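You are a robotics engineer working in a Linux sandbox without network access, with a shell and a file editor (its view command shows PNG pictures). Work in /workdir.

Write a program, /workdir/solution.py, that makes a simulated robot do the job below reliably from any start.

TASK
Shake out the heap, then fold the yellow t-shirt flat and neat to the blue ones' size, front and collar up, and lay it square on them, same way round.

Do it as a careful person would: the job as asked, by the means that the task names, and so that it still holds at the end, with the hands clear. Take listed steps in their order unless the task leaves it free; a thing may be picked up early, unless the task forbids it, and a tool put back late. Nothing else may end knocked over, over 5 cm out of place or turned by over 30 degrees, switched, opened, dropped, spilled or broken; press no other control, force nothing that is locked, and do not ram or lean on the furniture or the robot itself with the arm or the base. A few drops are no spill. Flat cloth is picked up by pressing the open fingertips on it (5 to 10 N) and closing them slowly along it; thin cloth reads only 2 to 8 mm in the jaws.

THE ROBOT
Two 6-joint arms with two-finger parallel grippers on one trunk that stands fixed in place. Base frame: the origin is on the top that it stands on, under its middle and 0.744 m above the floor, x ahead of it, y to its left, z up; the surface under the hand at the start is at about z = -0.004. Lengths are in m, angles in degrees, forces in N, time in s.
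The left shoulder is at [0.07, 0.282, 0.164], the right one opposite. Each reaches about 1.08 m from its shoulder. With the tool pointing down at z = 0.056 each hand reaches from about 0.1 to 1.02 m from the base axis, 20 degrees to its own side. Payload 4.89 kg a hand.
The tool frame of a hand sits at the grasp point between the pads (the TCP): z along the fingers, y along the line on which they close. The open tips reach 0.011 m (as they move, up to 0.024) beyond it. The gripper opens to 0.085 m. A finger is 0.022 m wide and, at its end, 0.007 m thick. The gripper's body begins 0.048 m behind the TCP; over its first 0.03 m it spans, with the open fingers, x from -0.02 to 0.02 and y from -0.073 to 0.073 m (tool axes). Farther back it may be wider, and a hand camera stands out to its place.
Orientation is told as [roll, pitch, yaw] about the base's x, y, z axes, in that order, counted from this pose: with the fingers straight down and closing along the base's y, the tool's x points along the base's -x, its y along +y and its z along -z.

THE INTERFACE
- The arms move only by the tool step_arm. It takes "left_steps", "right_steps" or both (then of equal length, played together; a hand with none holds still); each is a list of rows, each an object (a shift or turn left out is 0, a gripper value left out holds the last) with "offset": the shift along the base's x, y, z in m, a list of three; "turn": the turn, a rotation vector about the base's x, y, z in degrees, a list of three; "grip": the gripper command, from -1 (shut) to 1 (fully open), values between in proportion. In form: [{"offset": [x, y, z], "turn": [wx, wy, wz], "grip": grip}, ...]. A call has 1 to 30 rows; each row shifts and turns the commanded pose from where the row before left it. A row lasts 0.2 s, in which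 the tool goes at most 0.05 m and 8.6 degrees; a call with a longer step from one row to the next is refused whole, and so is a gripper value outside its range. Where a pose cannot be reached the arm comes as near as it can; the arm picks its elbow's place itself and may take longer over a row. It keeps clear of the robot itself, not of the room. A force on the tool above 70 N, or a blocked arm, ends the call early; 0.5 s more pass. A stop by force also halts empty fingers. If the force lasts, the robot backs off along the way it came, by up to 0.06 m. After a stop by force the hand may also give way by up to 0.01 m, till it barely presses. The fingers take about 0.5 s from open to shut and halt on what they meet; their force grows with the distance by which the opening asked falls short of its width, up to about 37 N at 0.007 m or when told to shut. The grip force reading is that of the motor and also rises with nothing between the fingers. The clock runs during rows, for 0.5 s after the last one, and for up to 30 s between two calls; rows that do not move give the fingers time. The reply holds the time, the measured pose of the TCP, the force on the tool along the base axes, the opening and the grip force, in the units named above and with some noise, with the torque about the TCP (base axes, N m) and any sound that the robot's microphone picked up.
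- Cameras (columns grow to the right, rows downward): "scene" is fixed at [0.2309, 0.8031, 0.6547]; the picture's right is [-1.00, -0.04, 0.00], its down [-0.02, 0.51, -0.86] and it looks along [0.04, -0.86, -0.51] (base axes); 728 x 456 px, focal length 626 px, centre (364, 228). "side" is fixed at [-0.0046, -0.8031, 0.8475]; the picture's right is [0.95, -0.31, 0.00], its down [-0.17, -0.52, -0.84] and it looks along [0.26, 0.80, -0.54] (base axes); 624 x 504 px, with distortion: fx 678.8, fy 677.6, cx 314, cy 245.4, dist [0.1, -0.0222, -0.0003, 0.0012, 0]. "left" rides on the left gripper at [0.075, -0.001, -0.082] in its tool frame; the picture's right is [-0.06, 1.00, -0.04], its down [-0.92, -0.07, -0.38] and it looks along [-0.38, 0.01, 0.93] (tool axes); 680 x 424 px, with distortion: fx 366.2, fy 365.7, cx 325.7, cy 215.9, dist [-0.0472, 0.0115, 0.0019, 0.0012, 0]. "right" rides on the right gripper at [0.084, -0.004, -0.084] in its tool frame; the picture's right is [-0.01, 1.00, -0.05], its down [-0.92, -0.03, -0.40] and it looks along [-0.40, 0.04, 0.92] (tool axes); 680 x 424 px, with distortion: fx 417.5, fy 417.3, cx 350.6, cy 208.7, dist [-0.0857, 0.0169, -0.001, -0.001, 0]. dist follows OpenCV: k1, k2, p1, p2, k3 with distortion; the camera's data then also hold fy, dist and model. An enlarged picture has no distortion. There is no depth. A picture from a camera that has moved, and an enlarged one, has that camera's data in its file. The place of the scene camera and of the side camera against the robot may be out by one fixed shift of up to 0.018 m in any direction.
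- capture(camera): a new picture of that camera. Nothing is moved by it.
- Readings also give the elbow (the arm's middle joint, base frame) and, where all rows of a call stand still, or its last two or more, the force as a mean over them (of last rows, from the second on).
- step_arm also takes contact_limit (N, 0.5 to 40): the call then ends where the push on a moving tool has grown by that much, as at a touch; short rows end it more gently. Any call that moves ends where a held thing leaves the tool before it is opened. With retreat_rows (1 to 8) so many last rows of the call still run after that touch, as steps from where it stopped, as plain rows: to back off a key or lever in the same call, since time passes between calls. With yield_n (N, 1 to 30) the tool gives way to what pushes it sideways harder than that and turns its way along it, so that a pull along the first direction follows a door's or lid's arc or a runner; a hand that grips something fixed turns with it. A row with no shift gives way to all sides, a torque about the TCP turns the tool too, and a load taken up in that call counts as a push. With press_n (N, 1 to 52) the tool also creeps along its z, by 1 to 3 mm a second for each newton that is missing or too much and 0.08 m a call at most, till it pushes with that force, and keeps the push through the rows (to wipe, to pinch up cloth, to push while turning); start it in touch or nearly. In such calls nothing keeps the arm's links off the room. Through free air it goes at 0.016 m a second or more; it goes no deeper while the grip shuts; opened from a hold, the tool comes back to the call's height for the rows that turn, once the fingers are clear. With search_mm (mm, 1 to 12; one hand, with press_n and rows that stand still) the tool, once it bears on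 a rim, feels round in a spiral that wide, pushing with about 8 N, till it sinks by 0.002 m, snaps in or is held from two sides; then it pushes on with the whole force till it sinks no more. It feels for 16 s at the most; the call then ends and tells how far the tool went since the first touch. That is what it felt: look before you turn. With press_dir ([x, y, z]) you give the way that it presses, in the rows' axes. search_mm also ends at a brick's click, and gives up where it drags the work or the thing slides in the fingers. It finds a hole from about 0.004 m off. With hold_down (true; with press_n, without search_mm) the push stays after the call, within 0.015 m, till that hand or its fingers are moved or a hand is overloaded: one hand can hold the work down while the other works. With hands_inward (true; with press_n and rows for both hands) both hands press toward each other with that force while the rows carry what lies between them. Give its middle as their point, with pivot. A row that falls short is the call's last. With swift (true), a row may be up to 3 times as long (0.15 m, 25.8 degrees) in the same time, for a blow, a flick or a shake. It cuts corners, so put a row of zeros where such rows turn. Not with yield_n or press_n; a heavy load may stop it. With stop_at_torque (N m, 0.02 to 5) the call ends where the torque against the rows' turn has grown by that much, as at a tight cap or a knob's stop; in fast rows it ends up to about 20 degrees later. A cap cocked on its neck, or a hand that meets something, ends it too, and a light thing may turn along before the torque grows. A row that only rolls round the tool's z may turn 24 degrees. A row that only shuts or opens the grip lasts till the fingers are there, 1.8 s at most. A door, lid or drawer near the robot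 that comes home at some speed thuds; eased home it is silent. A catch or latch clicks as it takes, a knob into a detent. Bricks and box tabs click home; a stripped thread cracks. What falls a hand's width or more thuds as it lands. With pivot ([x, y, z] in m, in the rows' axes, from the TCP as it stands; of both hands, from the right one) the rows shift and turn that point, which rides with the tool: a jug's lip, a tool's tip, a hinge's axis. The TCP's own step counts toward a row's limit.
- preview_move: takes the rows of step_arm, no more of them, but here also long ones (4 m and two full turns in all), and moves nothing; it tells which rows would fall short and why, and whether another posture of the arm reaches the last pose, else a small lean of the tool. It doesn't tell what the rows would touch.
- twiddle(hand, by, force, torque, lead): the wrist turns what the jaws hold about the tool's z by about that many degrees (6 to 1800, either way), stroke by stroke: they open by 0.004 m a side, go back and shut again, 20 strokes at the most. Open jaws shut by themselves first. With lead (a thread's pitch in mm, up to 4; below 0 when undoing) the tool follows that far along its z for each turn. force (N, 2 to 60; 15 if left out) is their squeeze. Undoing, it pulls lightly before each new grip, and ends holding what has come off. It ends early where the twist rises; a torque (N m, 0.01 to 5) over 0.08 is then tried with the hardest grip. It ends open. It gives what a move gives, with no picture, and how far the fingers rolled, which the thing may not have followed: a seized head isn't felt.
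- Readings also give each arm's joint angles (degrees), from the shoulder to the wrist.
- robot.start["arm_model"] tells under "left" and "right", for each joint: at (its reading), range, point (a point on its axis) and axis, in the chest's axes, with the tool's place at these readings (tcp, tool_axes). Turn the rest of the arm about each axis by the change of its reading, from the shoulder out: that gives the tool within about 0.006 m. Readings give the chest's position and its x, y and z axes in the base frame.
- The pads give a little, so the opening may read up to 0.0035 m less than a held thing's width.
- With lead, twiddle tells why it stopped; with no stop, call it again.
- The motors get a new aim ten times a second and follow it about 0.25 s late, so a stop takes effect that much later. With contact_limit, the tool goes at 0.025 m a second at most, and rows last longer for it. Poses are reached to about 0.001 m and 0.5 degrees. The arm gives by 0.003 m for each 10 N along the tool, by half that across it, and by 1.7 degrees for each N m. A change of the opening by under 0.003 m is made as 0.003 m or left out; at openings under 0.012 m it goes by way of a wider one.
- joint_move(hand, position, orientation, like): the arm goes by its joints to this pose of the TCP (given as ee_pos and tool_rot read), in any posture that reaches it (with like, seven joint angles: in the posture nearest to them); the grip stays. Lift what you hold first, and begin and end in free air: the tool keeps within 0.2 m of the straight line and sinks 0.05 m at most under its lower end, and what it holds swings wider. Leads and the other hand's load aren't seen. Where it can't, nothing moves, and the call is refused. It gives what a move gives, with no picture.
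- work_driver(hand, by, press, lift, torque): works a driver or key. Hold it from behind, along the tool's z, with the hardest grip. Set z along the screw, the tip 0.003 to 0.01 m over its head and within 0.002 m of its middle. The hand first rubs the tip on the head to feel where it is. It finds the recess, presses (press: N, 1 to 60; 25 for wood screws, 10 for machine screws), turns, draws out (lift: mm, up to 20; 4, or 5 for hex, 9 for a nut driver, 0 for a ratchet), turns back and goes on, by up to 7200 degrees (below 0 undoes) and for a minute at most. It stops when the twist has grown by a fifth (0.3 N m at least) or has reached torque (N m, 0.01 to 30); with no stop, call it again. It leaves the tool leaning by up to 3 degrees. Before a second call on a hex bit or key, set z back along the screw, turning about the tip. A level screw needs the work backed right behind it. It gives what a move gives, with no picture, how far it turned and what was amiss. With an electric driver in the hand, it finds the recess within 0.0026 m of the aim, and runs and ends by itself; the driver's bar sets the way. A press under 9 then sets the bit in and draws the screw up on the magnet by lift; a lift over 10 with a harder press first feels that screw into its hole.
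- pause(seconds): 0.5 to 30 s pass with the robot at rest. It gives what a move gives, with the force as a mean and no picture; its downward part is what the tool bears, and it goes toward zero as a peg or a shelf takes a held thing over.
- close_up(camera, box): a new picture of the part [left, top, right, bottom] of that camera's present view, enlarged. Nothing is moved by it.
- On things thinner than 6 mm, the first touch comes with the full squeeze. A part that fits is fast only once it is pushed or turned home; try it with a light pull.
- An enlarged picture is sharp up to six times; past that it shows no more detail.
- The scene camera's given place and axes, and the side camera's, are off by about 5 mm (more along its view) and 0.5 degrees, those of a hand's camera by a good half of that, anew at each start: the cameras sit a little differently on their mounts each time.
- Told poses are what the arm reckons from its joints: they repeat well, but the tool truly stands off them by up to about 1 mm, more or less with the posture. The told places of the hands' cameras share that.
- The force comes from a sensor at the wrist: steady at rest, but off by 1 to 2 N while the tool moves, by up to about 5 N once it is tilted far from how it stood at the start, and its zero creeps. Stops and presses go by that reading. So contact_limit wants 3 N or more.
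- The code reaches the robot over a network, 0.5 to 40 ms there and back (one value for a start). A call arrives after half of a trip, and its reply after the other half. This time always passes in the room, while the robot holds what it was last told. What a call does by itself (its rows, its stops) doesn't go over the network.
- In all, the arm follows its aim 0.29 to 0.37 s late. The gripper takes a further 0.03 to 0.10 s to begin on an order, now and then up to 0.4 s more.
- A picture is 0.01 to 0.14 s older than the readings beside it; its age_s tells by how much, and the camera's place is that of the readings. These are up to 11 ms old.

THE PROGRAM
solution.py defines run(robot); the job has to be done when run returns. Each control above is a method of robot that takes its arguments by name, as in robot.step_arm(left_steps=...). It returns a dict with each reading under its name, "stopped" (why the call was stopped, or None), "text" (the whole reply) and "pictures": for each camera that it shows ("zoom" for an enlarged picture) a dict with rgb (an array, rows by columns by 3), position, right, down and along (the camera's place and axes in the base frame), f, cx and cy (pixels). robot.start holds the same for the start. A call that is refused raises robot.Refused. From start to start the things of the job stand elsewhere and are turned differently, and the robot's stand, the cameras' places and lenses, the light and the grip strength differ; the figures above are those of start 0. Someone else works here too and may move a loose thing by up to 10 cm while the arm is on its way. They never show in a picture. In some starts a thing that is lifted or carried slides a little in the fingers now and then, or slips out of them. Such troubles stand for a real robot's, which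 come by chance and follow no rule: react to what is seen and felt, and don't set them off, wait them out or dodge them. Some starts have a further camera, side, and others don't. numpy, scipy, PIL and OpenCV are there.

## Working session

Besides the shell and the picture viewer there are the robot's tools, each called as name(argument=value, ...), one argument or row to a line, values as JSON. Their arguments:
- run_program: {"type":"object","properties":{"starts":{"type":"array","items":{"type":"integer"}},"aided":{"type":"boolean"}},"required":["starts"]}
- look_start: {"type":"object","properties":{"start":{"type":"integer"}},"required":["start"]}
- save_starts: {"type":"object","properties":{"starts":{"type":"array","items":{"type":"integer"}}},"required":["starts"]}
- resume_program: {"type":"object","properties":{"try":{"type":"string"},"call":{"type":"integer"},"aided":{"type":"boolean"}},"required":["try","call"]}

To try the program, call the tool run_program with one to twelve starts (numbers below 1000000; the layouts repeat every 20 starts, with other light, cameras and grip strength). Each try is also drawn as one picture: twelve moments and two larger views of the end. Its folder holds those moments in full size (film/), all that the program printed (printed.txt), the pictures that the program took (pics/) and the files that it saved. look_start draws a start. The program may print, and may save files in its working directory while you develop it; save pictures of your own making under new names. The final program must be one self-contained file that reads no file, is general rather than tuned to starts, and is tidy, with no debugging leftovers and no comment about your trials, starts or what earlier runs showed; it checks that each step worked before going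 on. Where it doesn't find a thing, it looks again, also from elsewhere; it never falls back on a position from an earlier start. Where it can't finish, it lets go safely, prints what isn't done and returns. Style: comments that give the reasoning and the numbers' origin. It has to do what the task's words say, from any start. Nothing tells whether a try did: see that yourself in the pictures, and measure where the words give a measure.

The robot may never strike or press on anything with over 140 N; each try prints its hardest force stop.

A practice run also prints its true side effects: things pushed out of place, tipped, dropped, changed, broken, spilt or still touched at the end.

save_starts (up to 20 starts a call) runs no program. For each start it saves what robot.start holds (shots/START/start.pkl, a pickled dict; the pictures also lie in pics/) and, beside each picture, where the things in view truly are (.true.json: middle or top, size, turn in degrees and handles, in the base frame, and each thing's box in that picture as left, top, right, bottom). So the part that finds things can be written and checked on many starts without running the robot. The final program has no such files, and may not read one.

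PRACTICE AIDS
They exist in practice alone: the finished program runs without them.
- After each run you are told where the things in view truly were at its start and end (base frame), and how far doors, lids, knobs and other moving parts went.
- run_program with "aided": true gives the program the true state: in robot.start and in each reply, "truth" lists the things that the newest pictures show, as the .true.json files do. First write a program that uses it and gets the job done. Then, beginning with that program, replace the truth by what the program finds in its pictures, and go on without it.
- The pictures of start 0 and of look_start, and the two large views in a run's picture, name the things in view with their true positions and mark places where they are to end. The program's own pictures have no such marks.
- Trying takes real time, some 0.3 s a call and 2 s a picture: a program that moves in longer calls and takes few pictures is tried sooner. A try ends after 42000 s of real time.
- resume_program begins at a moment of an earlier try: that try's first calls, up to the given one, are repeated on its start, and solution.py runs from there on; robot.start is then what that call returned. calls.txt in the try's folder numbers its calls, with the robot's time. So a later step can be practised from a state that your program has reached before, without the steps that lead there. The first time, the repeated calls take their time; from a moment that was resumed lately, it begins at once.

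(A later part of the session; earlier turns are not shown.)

View /workdir/my/m1.png

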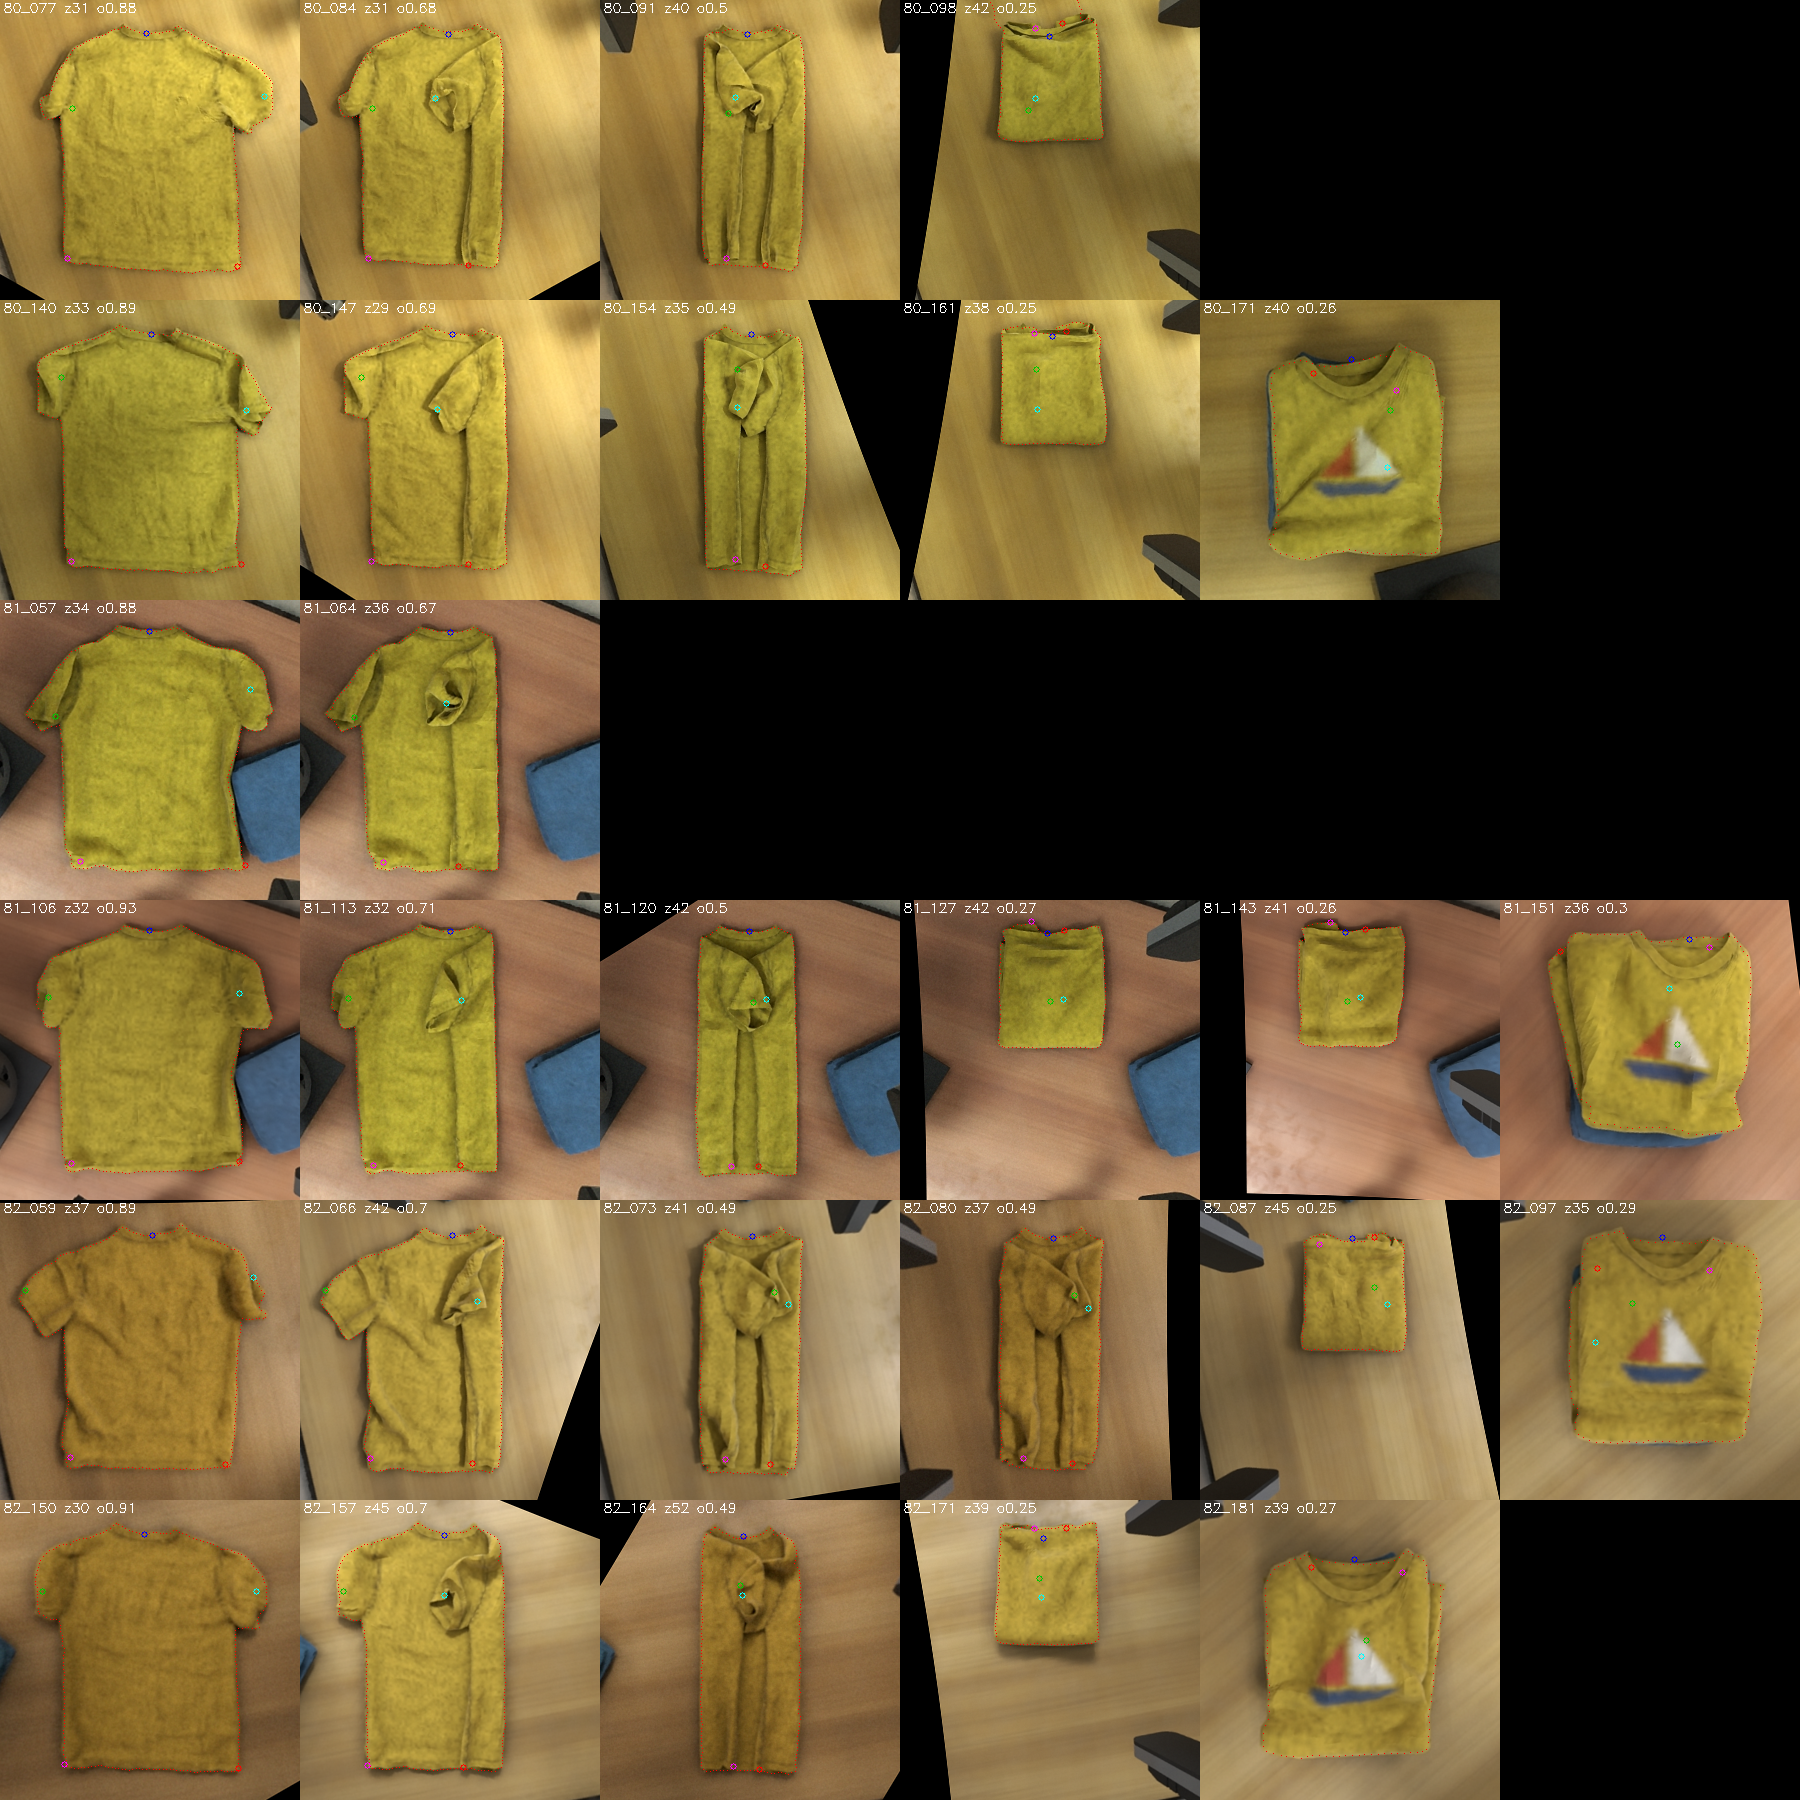

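View /workdir/my/m2.png

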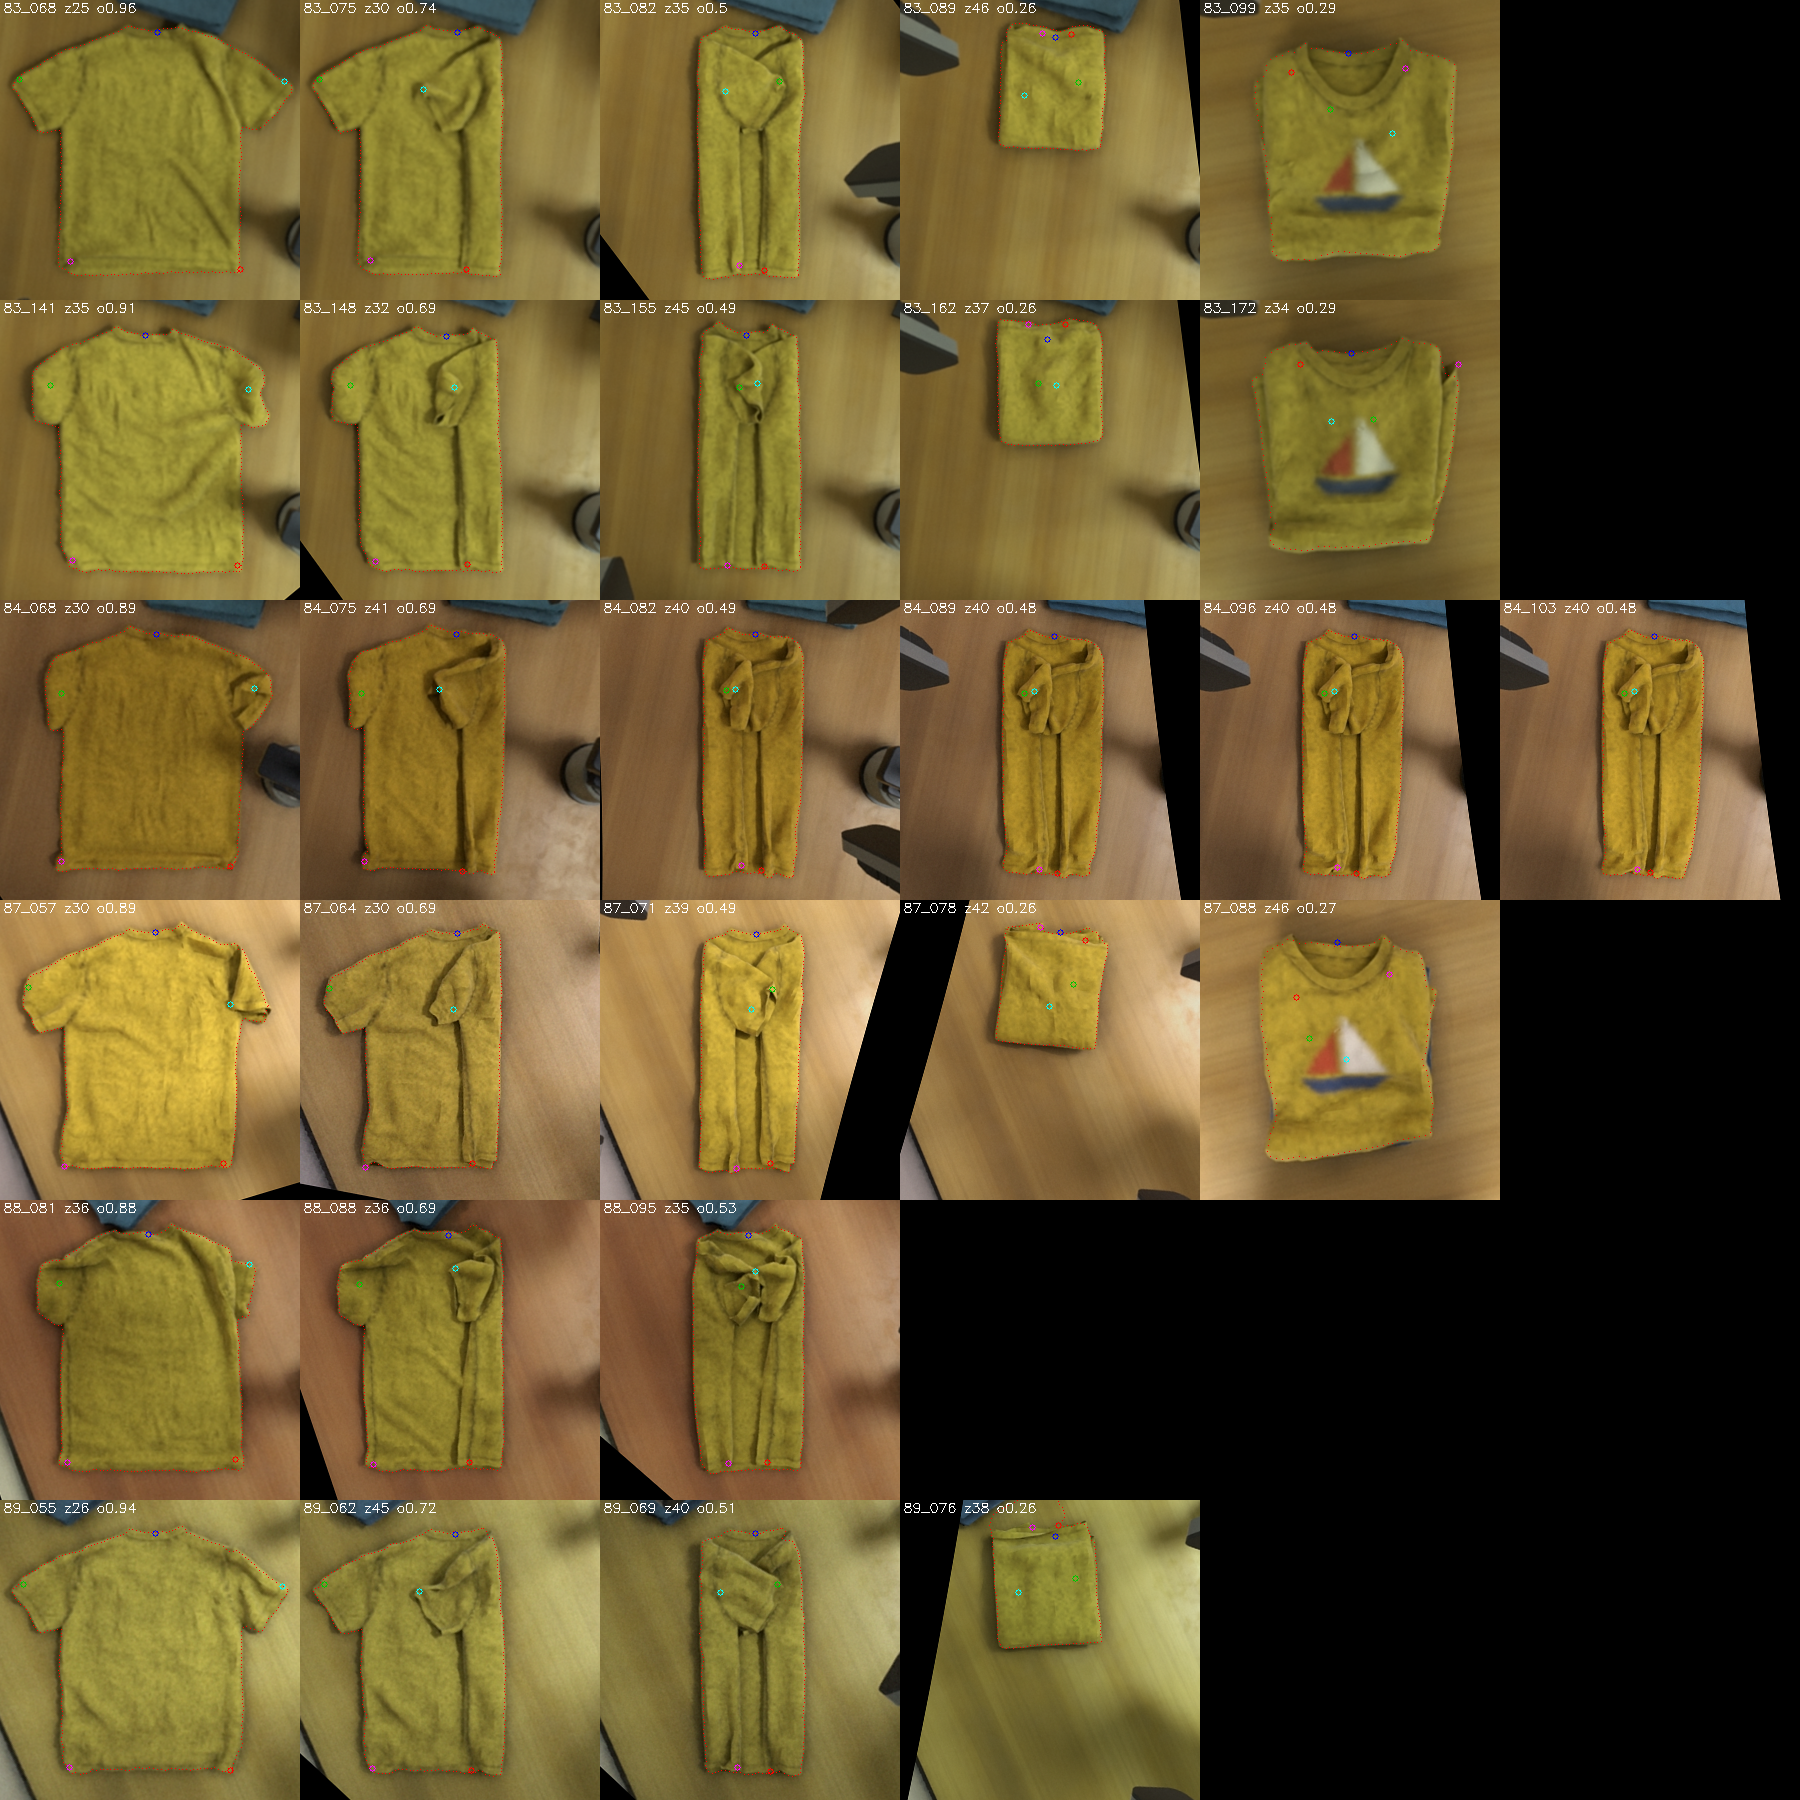

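View /workdir/my/m.png

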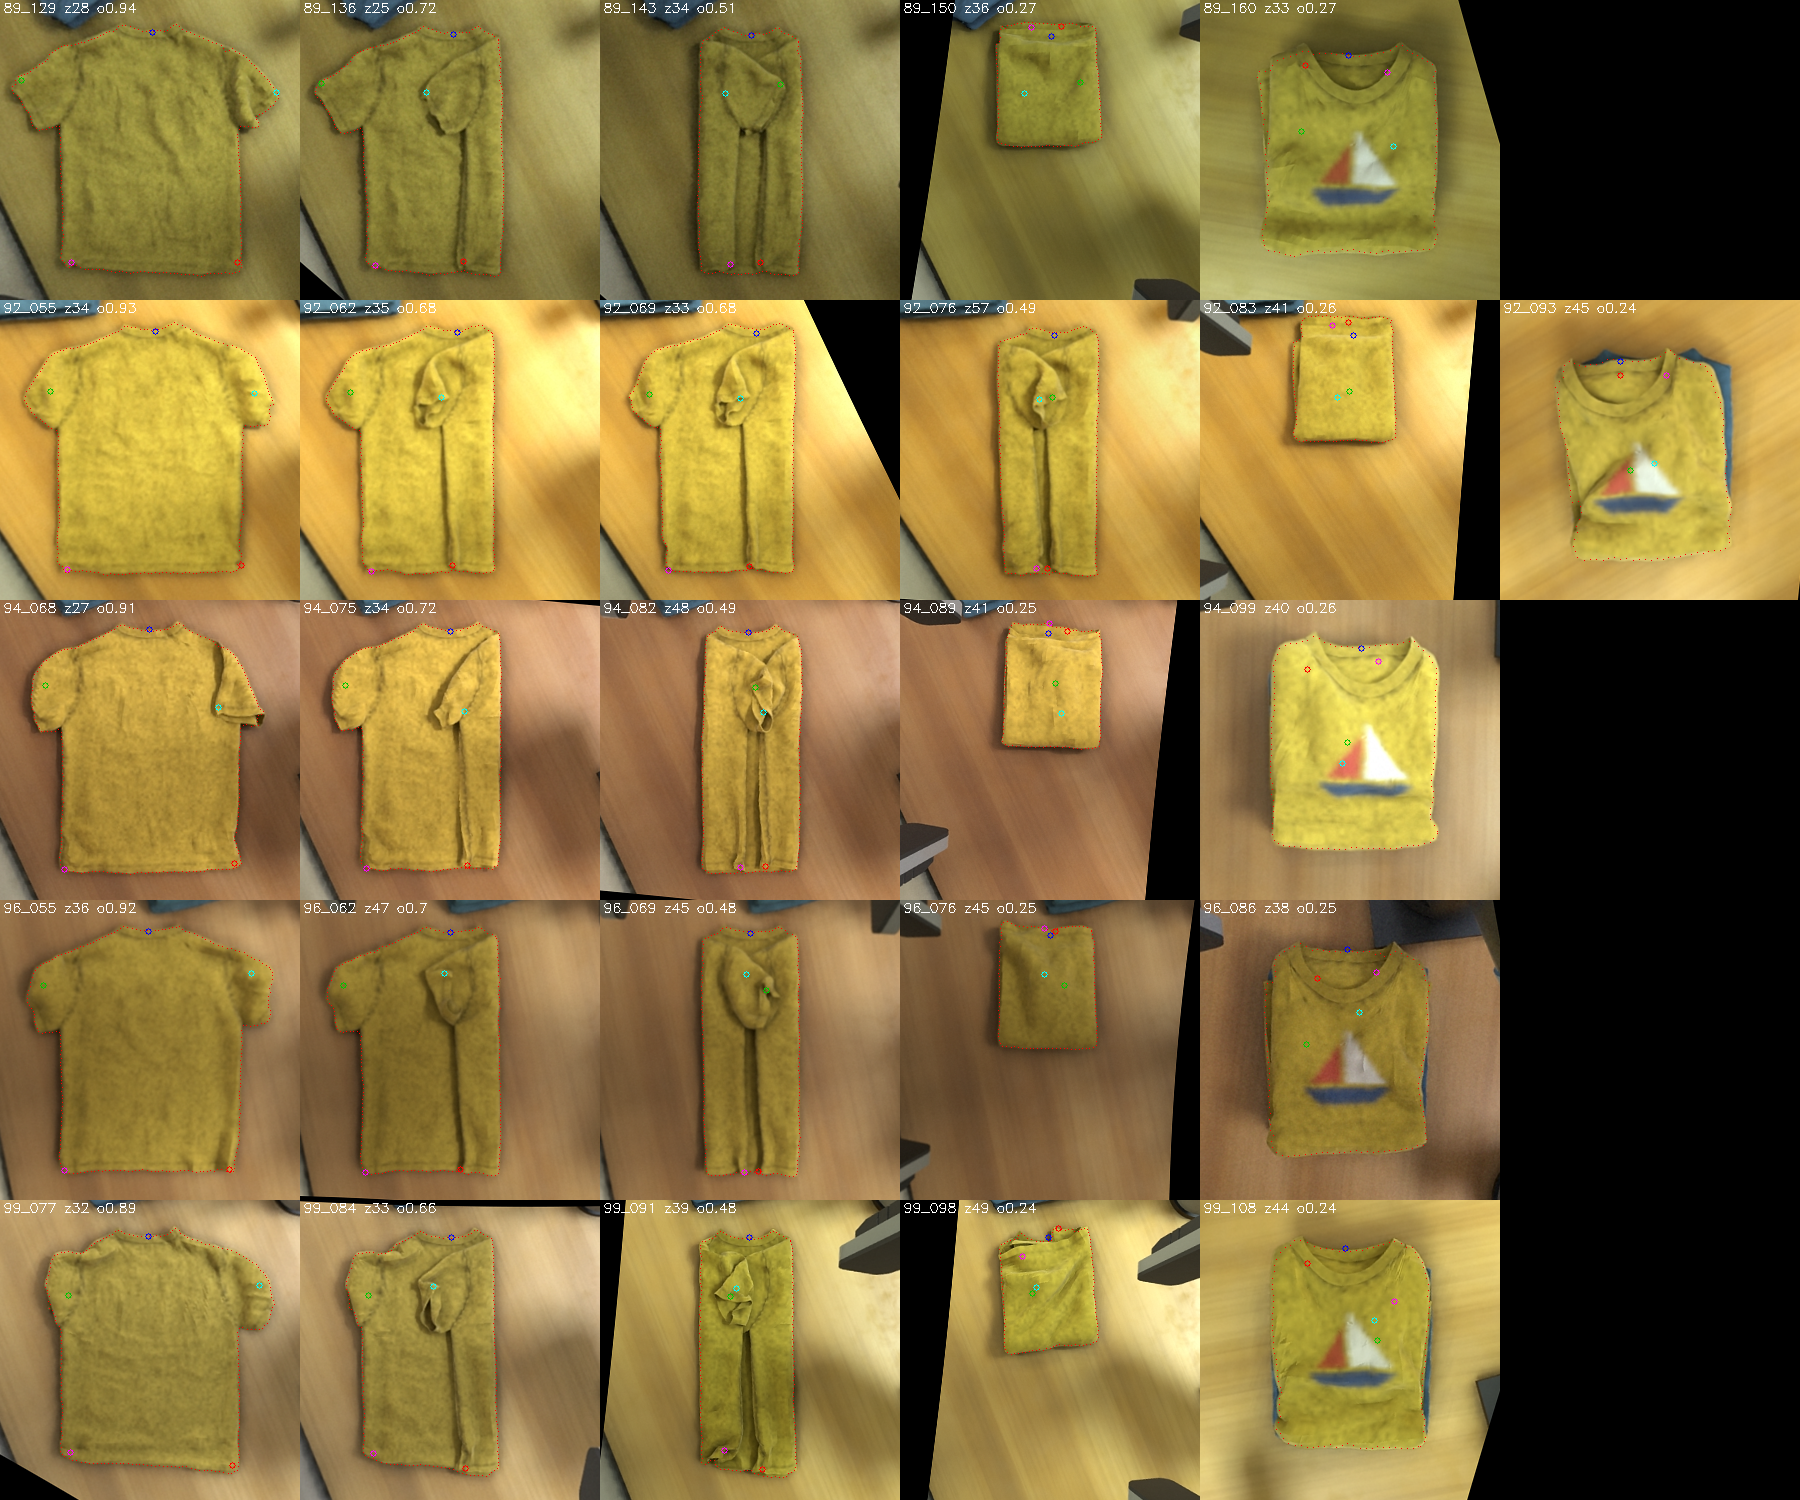

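```bash
cd /workdir && cat dev/e12.py dev/e13.py; for r in 017 018 019 020 021; do echo "=== $r"; sed -n '/^def oblique/,$p' runs/${r}_start78/solution.py | tail -n +14 | cut -c1-220; done
```

```text
def sleeve_hold(shirt, side, mask, back=0.022, bite=0.022):
    a, c = on_shirt(shirt, np.array([SHOULDER, CUFF]) * [1, side]); r = unit(c - a); out = side * perp(r)
    end = rim_near(mask, (a + c) / 2 - 0.012 * out, r, 0.08)
    return Hold(rim_near(mask, end - (0.008 + back) * r, out), out, bite), r, (end - a) @ r
def untuck_track(hold, r, tz, way, side):
    track = pinch_poses(hold, tz); p = held_point(hold)
    for dr, do, z, lr, lo, yaw in way: track.append(pose(p + dr * r + do * hold.out, tz + z, track[0][3] - side * yaw, lr * r + lo * hold.out))
    return np.array(track)
WAYS = {1: [(-0.005, -0.03, 0.085, -30, 0, 0), (-0.04, 0, 0.008, -30, 15, 0), (-0.04, 0.012, 0.008, -30, 15, 0)],
        -1: [(-0.015, -0.025, 0.085, -30, 0, 50), (-0.015, -0.005, 0.02, -30, 15, 40), (-0.01, 0, 0.008, -30, 15, 0), (-0.01, 0.012, 0.008, -30, 15, 0)]}
def cuff_track(shirt, side, mask, tz):
    a, c = on_shirt(shirt, np.array([SHOULDER, CUFF]) * [1, side]); out = side * perp(shirt.down)
    rim = outline(mask); far = rim @ out
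    hold = Hold(rim_near(mask, rim[far > far.max() - 0.006].mean(0), out), out, 0.024)
    track = pinch_poses(hold, tz); end = c - 0.014 * out; yaw = track[0][3]
    return np.array(track + [pose((held_point(hold) + end) / 2, tz + 0.04, yaw, 15 * out), pose(end, tz + 0.008, yaw, 30 * out), pose(end + 0.016 * out, tz + 0.008, yaw, 30 * out)])
def dev_run(robot):
    b = setup(robot, '014_start78', 70)
    v, mask = b.find_the_shirt(); shirt = fit_shirt(mask)
    for side in (1, -1):
        hold, r, end = sleeve_hold(shirt, side, mask); robot.log(side, hold, end)
        plan = b.planned([untuck_track(hold, r, b.room.table_z, WAYS[side], side)]); h = plan.hands[0]
        b.pinch(plan)
        b.follow(plan.stances[3:4], FOLD_ROW); robot.snap(f'up', h)
        b.finish(plan, 4, FOLD_ROW); robot.tag = 'after'
    v, mask = b.find_the_shirt(); shirt = fit_shirt(mask)
    plan = b.planned([cuff_track(shirt, side, mask, b.room.table_z) for side in (1, -1)])
    b.pinch(plan); b.finish(plan, 3, FOLD_ROW); b.find_the_shirt()
def sleeve_hold(shirt, side, mask, most):
    a, c = on_shirt(shirt, np.array([SHOULDER, CUFF]) * [1, side]); r = unit(c - a); out = side * perp(r)
    end = (rim_near(mask, (a + c) / 2 - 0.012 * out, r, 0.08) - a) @ r
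    return Hold(rim_near(mask, a + min(most, end - 0.024) * r, out), out, 0.024), end
def by_shoulders(b, robot, mask, shirt, most, yaw, lean, wider):
    tz = b.room.table_z
    holds, ends = zip(*[sleeve_hold(shirt, side, mask, most) for side in (-1, 1)]); robot.log(ends)
    mid = np.mean([held_point(h) for h in holds], 0); hanging = 0.2; ahead = -shirt.down
    width = np.linalg.norm(held_point(holds[0]) - held_point(holds[1]))
    stops = [(mid - 0.21 * ahead, 0.21, 0), (mid - 0.09 * ahead, 0.1, 15), (mid, 0.014, 25), (mid + 0.015 * ahead, 0.012, 30), (mid + 0.035 * ahead, 0.01, 30)]
    tr = np.delete(carrying_tracks(holds, tz, ahead, stops, width + wider), [2, 3, 4], 1)
    tr[0, 2:-2, 3] += yaw; tr[1, 2:-2, 3] -= yaw
    tr[0, 2:-2, 4:] -= lean * perp(ahead); tr[1, 2:-2, 4:] += lean * perp(ahead)
    plan = b.planned(tr); robot.log(np.round(plan.stances, 2).reshape(-1, 12).tolist()[3:6])
    b.pinch(plan); b.follow(plan.stances[3:4], CARRY_ROW); robot.snap('mid', *HANDS)
    b.finish(plan, 4, LAY_ROW)
def dev_run(robot):
    b = setup(robot, '014_start78', 70)
    v, mask = b.find_the_shirt(); shirt = fit_shirt(mask)
    for a in ((0.036, 45, 0, 0.0), (0.036, 45, 25, 0.0), (0.03, 75, 0, 0.0)):
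        by_shoulders(b, robot, mask, shirt, *a)
        v, mask = b.find_the_shirt(); shirt = fit_shirt(mask)
=== 017
    a, c = on_shirt(shirt, np.array([SHOULDER, CUFF]) * [1, side]); r = unit(c - a); out = side * perp(r)
    if out @ shirt.down > 0: out = -out
    ts = np.arange(0, 0.14, 0.002); d = sample(depth_inside(mask), a + ts[:, None] * r)
    end = ts[np.argmax(d < -0.008)]
    return Hold(rim_near(mask, a + (end - 0.008 - back) * r, out), out, bite), r, end
def untuck_track(hold, r, tz, way):
    track = pinch_poses(hold, tz); p = held_point(hold)
    for dr, do, z, lr, lo in way: track.append(pose(p + dr * r + do * hold.out, tz + z, track[0][3], lr * r + lo * hold.out))
    return np.array(track)
WAYS = {1: [(-0.025, -0.03, 0.08, -30, 0), (-0.015, -0.02, 0.06, -50, 15), (0, 0, 0.008, -50, 25), (0, 0.002, 0.006, 0, 35), (0, 0.018, 0.008, 0, 35)],
        -1: [(-0.025, -0.03, 0.08, -20, 0), (-0.07, -0.03, 0.02, -30, 15), (0, 0, 0.008, -30, 25), (0, 0.002, 0.006, 0, 35), (0, 0.018, 0.008, 0, 35)]}
def dev_run(robot):
    b = setup(robot, '014_start78', 70)
    v, mask = b.find_the_shirt(); shirt = fit_shirt(mask)
    for side in (1, -1):
        hold, r, end = sleeve_hold(shirt, side, mask); robot.log(side, hold, end)
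        plan = b.planned([untuck_track(hold, r, b.room.table_z, WAYS[side])]); h = plan.hands[0]
        b.pinch(plan); robot.snap('shut', h)
        for i in range(3, len(plan.stances) - 3):
            b.follow(plan.stances[i:i + 1], FOLD_ROW); robot.snap(f'w{i}', h)
        b.finish(plan, -3, FOLD_ROW); robot.tag = 'after'
        v, mask = b.find_the_shirt()
=== 018
    a, c = on_shirt(shirt, np.array([SHOULDER, CUFF]) * [1, side]); r = unit(c - a); out = side * perp(r)
    end = rim_near(mask, (a + c) / 2 - 0.012 * out, r, 0.08)
    return Hold(rim_near(mask, end - (0.008 + back) * r, out), out, bite), r, (end - a) @ r
def untuck_track(hold, r, tz, way, side):
    track = pinch_poses(hold, tz); p = held_point(hold)
    for dr, do, z, lr, lo, yaw in way: track.append(pose(p + dr * r + do * hold.out, tz + z, track[0][3] - side * yaw, lr * r + lo * hold.out))
    return np.array(track)
WAYS = {1: [(-0.005, -0.03, 0.085, -30, 0, 0), (-0.04, 0, 0.008, -30, 15, 0), (-0.04, 0.012, 0.008, -30, 15, 0)],
        -1: [(-0.015, -0.025, 0.085, -30, 0, 50), (-0.015, -0.005, 0.02, -30, 15, 40), (-0.01, 0, 0.008, -30, 15, 0), (-0.01, 0.012, 0.008, -30, 15, 0)]}
def cuff_track(shirt, side, mask, tz):
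    a, c = on_shirt(shirt, np.array([SHOULDER, CUFF]) * [1, side]); out = side * perp(shirt.down)
    rim = outline(mask); far = rim @ out
    hold = Hold(rim_near(mask, rim[far > far.max() - 0.006].mean(0), out), out, 0.024)
    track = pinch_poses(hold, tz); end = c - 0.014 * out; yaw = track[0][3]
    return np.array(track + [pose((held_point(hold) + end) / 2, tz + 0.04, yaw, 15 * out), pose(end, tz + 0.008, yaw, 30 * out), pose(end + 0.016 * out, tz + 0.008, yaw, 30 * out)])
def dev_run(robot):
    b = setup(robot, '014_start78', 70)
    v, mask = b.find_the_shirt(); shirt = fit_shirt(mask)
    for side in (1, -1):
        hold, r, end = sleeve_hold(shirt, side, mask); robot.log(side, hold, end)
        plan = b.planned([untuck_track(hold, r, b.room.table_z, WAYS[side], side)]); h = plan.hands[0]
        b.pinch(plan)
        b.follow(plan.stances[3:4], FOLD_ROW); robot.snap(f'up', h)
        b.finish(plan, 4, FOLD_ROW); robot.tag = 'after'
    v, mask = b.find_the_shirt(); shirt = fit_shirt(mask)
    plan = b.planned([cuff_track(shirt, side, mask, b.room.table_z) for side in (1, -1)])
    b.pinch(plan); b.finish(plan, 3, FOLD_ROW); b.find_the_shirt()
=== 019
    holds = []; tz = b.room.table_z
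    P = SHOULDER + along * unit(CUFF - SHOULDER)
    for side in (-1, 1):
        across = side * perp(shirt.down); out = unit(0.5 * across - shirt.down)
        holds.append(Hold(rim_near(mask, on_shirt(shirt, P * [1, side]), out), out, 0.024))
    held = P[0] + 0.02; hanging = HEM[0] - held
    end = shirt.neck + held * shirt.down; ahead = -shirt.down
    tr = laying_tracks(holds, hanging, end, ahead, tz)
    tr[0, 3:-2, 3] += yaw; tr[1, 3:-2, 3] -= yaw
    low = tr[:, -3] + 0.6 * (tr[:, -2] - tr[:, -3]); low[:, 3] = tr[:, -3, 3]
    tr = np.insert(tr, tr.shape[1] - 2, low, axis=1)
    plan = b.planned(tr); robot.log(np.round(plan.stances, 2).reshape(-1, 12).tolist())
    b.pinch(plan); b.follow(plan.stances[3:-5], CARRY_ROW)
    if shake: b.shake()
    b.follow(plan.stances[-5:-4], LAY_ROW); robot.snap('mid', *HANDS)
    b.follow(plan.stances[-4:-3], LAY_ROW); robot.snap('low', *HANDS)
    b.finish(plan, -3, LAY_ROW)
def dev_run(robot):
    b = setup(robot, '014_start78', 70)
    v, mask = b.find_the_shirt(); shirt = fit_shirt(mask)
    for along, yaw in ((0.01, 35), (0.035, 35)):
        by_shoulders(b, robot, mask, shirt, along, yaw)
        v, mask = b.find_the_shirt(); shirt = fit_shirt(mask)
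=== 020
    a, c = on_shirt(shirt, np.array([SHOULDER, CUFF]) * [1, side]); r = unit(c - a); out = side * perp(r)
    end = (rim_near(mask, (a + c) / 2 - 0.012 * out, r, 0.08) - a) @ r
    return Hold(rim_near(mask, a + min(most, end - 0.024) * r, out), out, 0.024), end
def by_shoulders(b, robot, mask, shirt, most, yaw, lean, wider):
    tz = b.room.table_z
    holds, ends = zip(*[sleeve_hold(shirt, side, mask, most) for side in (-1, 1)]); robot.log(ends)
    mid = np.mean([held_point(h) for h in holds], 0); hanging = 0.2; ahead = -shirt.down
    width = np.linalg.norm(held_point(holds[0]) - held_point(holds[1]))
    stops = [(mid - 0.21 * ahead, 0.21, 0), (mid - 0.09 * ahead, 0.1, 15), (mid + 0.01 * ahead, 0.012, 30), (mid + 0.03 * ahead, 0.01, 30)]
    tr = np.delete(carrying_tracks(holds, tz, ahead, stops, width + wider), [2, 3, 4], 1)
    tr[0, 2:-2, 3] += yaw; tr[1, 2:-2, 3] -= yaw
    tr[0, 2:-2, 4:] -= lean * perp(ahead); tr[1, 2:-2, 4:] += lean * perp(ahead)
    plan = b.planned(tr); robot.log(np.round(plan.stances, 2).reshape(-1, 12).tolist()[3:6])
    b.pinch(plan); b.follow(plan.stances[3:4], CARRY_ROW); robot.snap('mid', *HANDS)
    b.finish(plan, 4, LAY_ROW)
def dev_run(robot):
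    b = setup(robot, '014_start78', 70)
    v, mask = b.find_the_shirt(); shirt = fit_shirt(mask)
    for a in ((0.06, 0, 0, 0.0), (0.06, 0, 0, 0.0), (0.075, 0, 0, 0.0)):
        by_shoulders(b, robot, mask, shirt, *a)
        v, mask = b.find_the_shirt(); shirt = fit_shirt(mask)
=== 021
    a, c = on_shirt(shirt, np.array([SHOULDER, CUFF]) * [1, side]); r = unit(c - a); out = side * perp(r)
    end = (rim_near(mask, (a + c) / 2 - 0.012 * out, r, 0.08) - a) @ r
    return Hold(rim_near(mask, a + min(most, end - 0.024) * r, out), out, 0.024), end
def by_shoulders(b, robot, mask, shirt, most, yaw, lean, wider):
    tz = b.room.table_z
    holds, ends = zip(*[sleeve_hold(shirt, side, mask, most) for side in (-1, 1)]); robot.log(ends)
    mid = np.mean([held_point(h) for h in holds], 0); hanging = 0.2; ahead = -shirt.down
    width = np.linalg.norm(held_point(holds[0]) - held_point(holds[1]))
    stops = [(mid - 0.21 * ahead, 0.21, 0), (mid - 0.09 * ahead, 0.1, 15), (mid, 0.014, 25), (mid + 0.015 * ahead, 0.012, 30), (mid + 0.035 * ahead, 0.01, 30)]
    tr = np.delete(carrying_tracks(holds, tz, ahead, stops, width + wider), [2, 3, 4], 1)
    tr[0, 2:-2, 3] += yaw; tr[1, 2:-2, 3] -= yaw
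    tr[0, 2:-2, 4:] -= lean * perp(ahead); tr[1, 2:-2, 4:] += lean * perp(ahead)
    plan = b.planned(tr); robot.log(np.round(plan.stances, 2).reshape(-1, 12).tolist()[3:6])
    b.pinch(plan); b.follow(plan.stances[3:4], CARRY_ROW); robot.snap('mid', *HANDS)
    b.finish(plan, 4, LAY_ROW)
def dev_run(robot):
    b = setup(robot, '014_start78', 70)
    v, mask = b.find_the_shirt(); shirt = fit_shirt(mask)
    for a in ((0.036, 45, 0, 0.0), (0.036, 45, 25, 0.0), (0.03, 75, 0, 0.0)):
        by_shoulders(b, robot, mask, shirt, *a)
        v, mask = b.find_the_shirt(); shirt = fit_shirt(mask)
```

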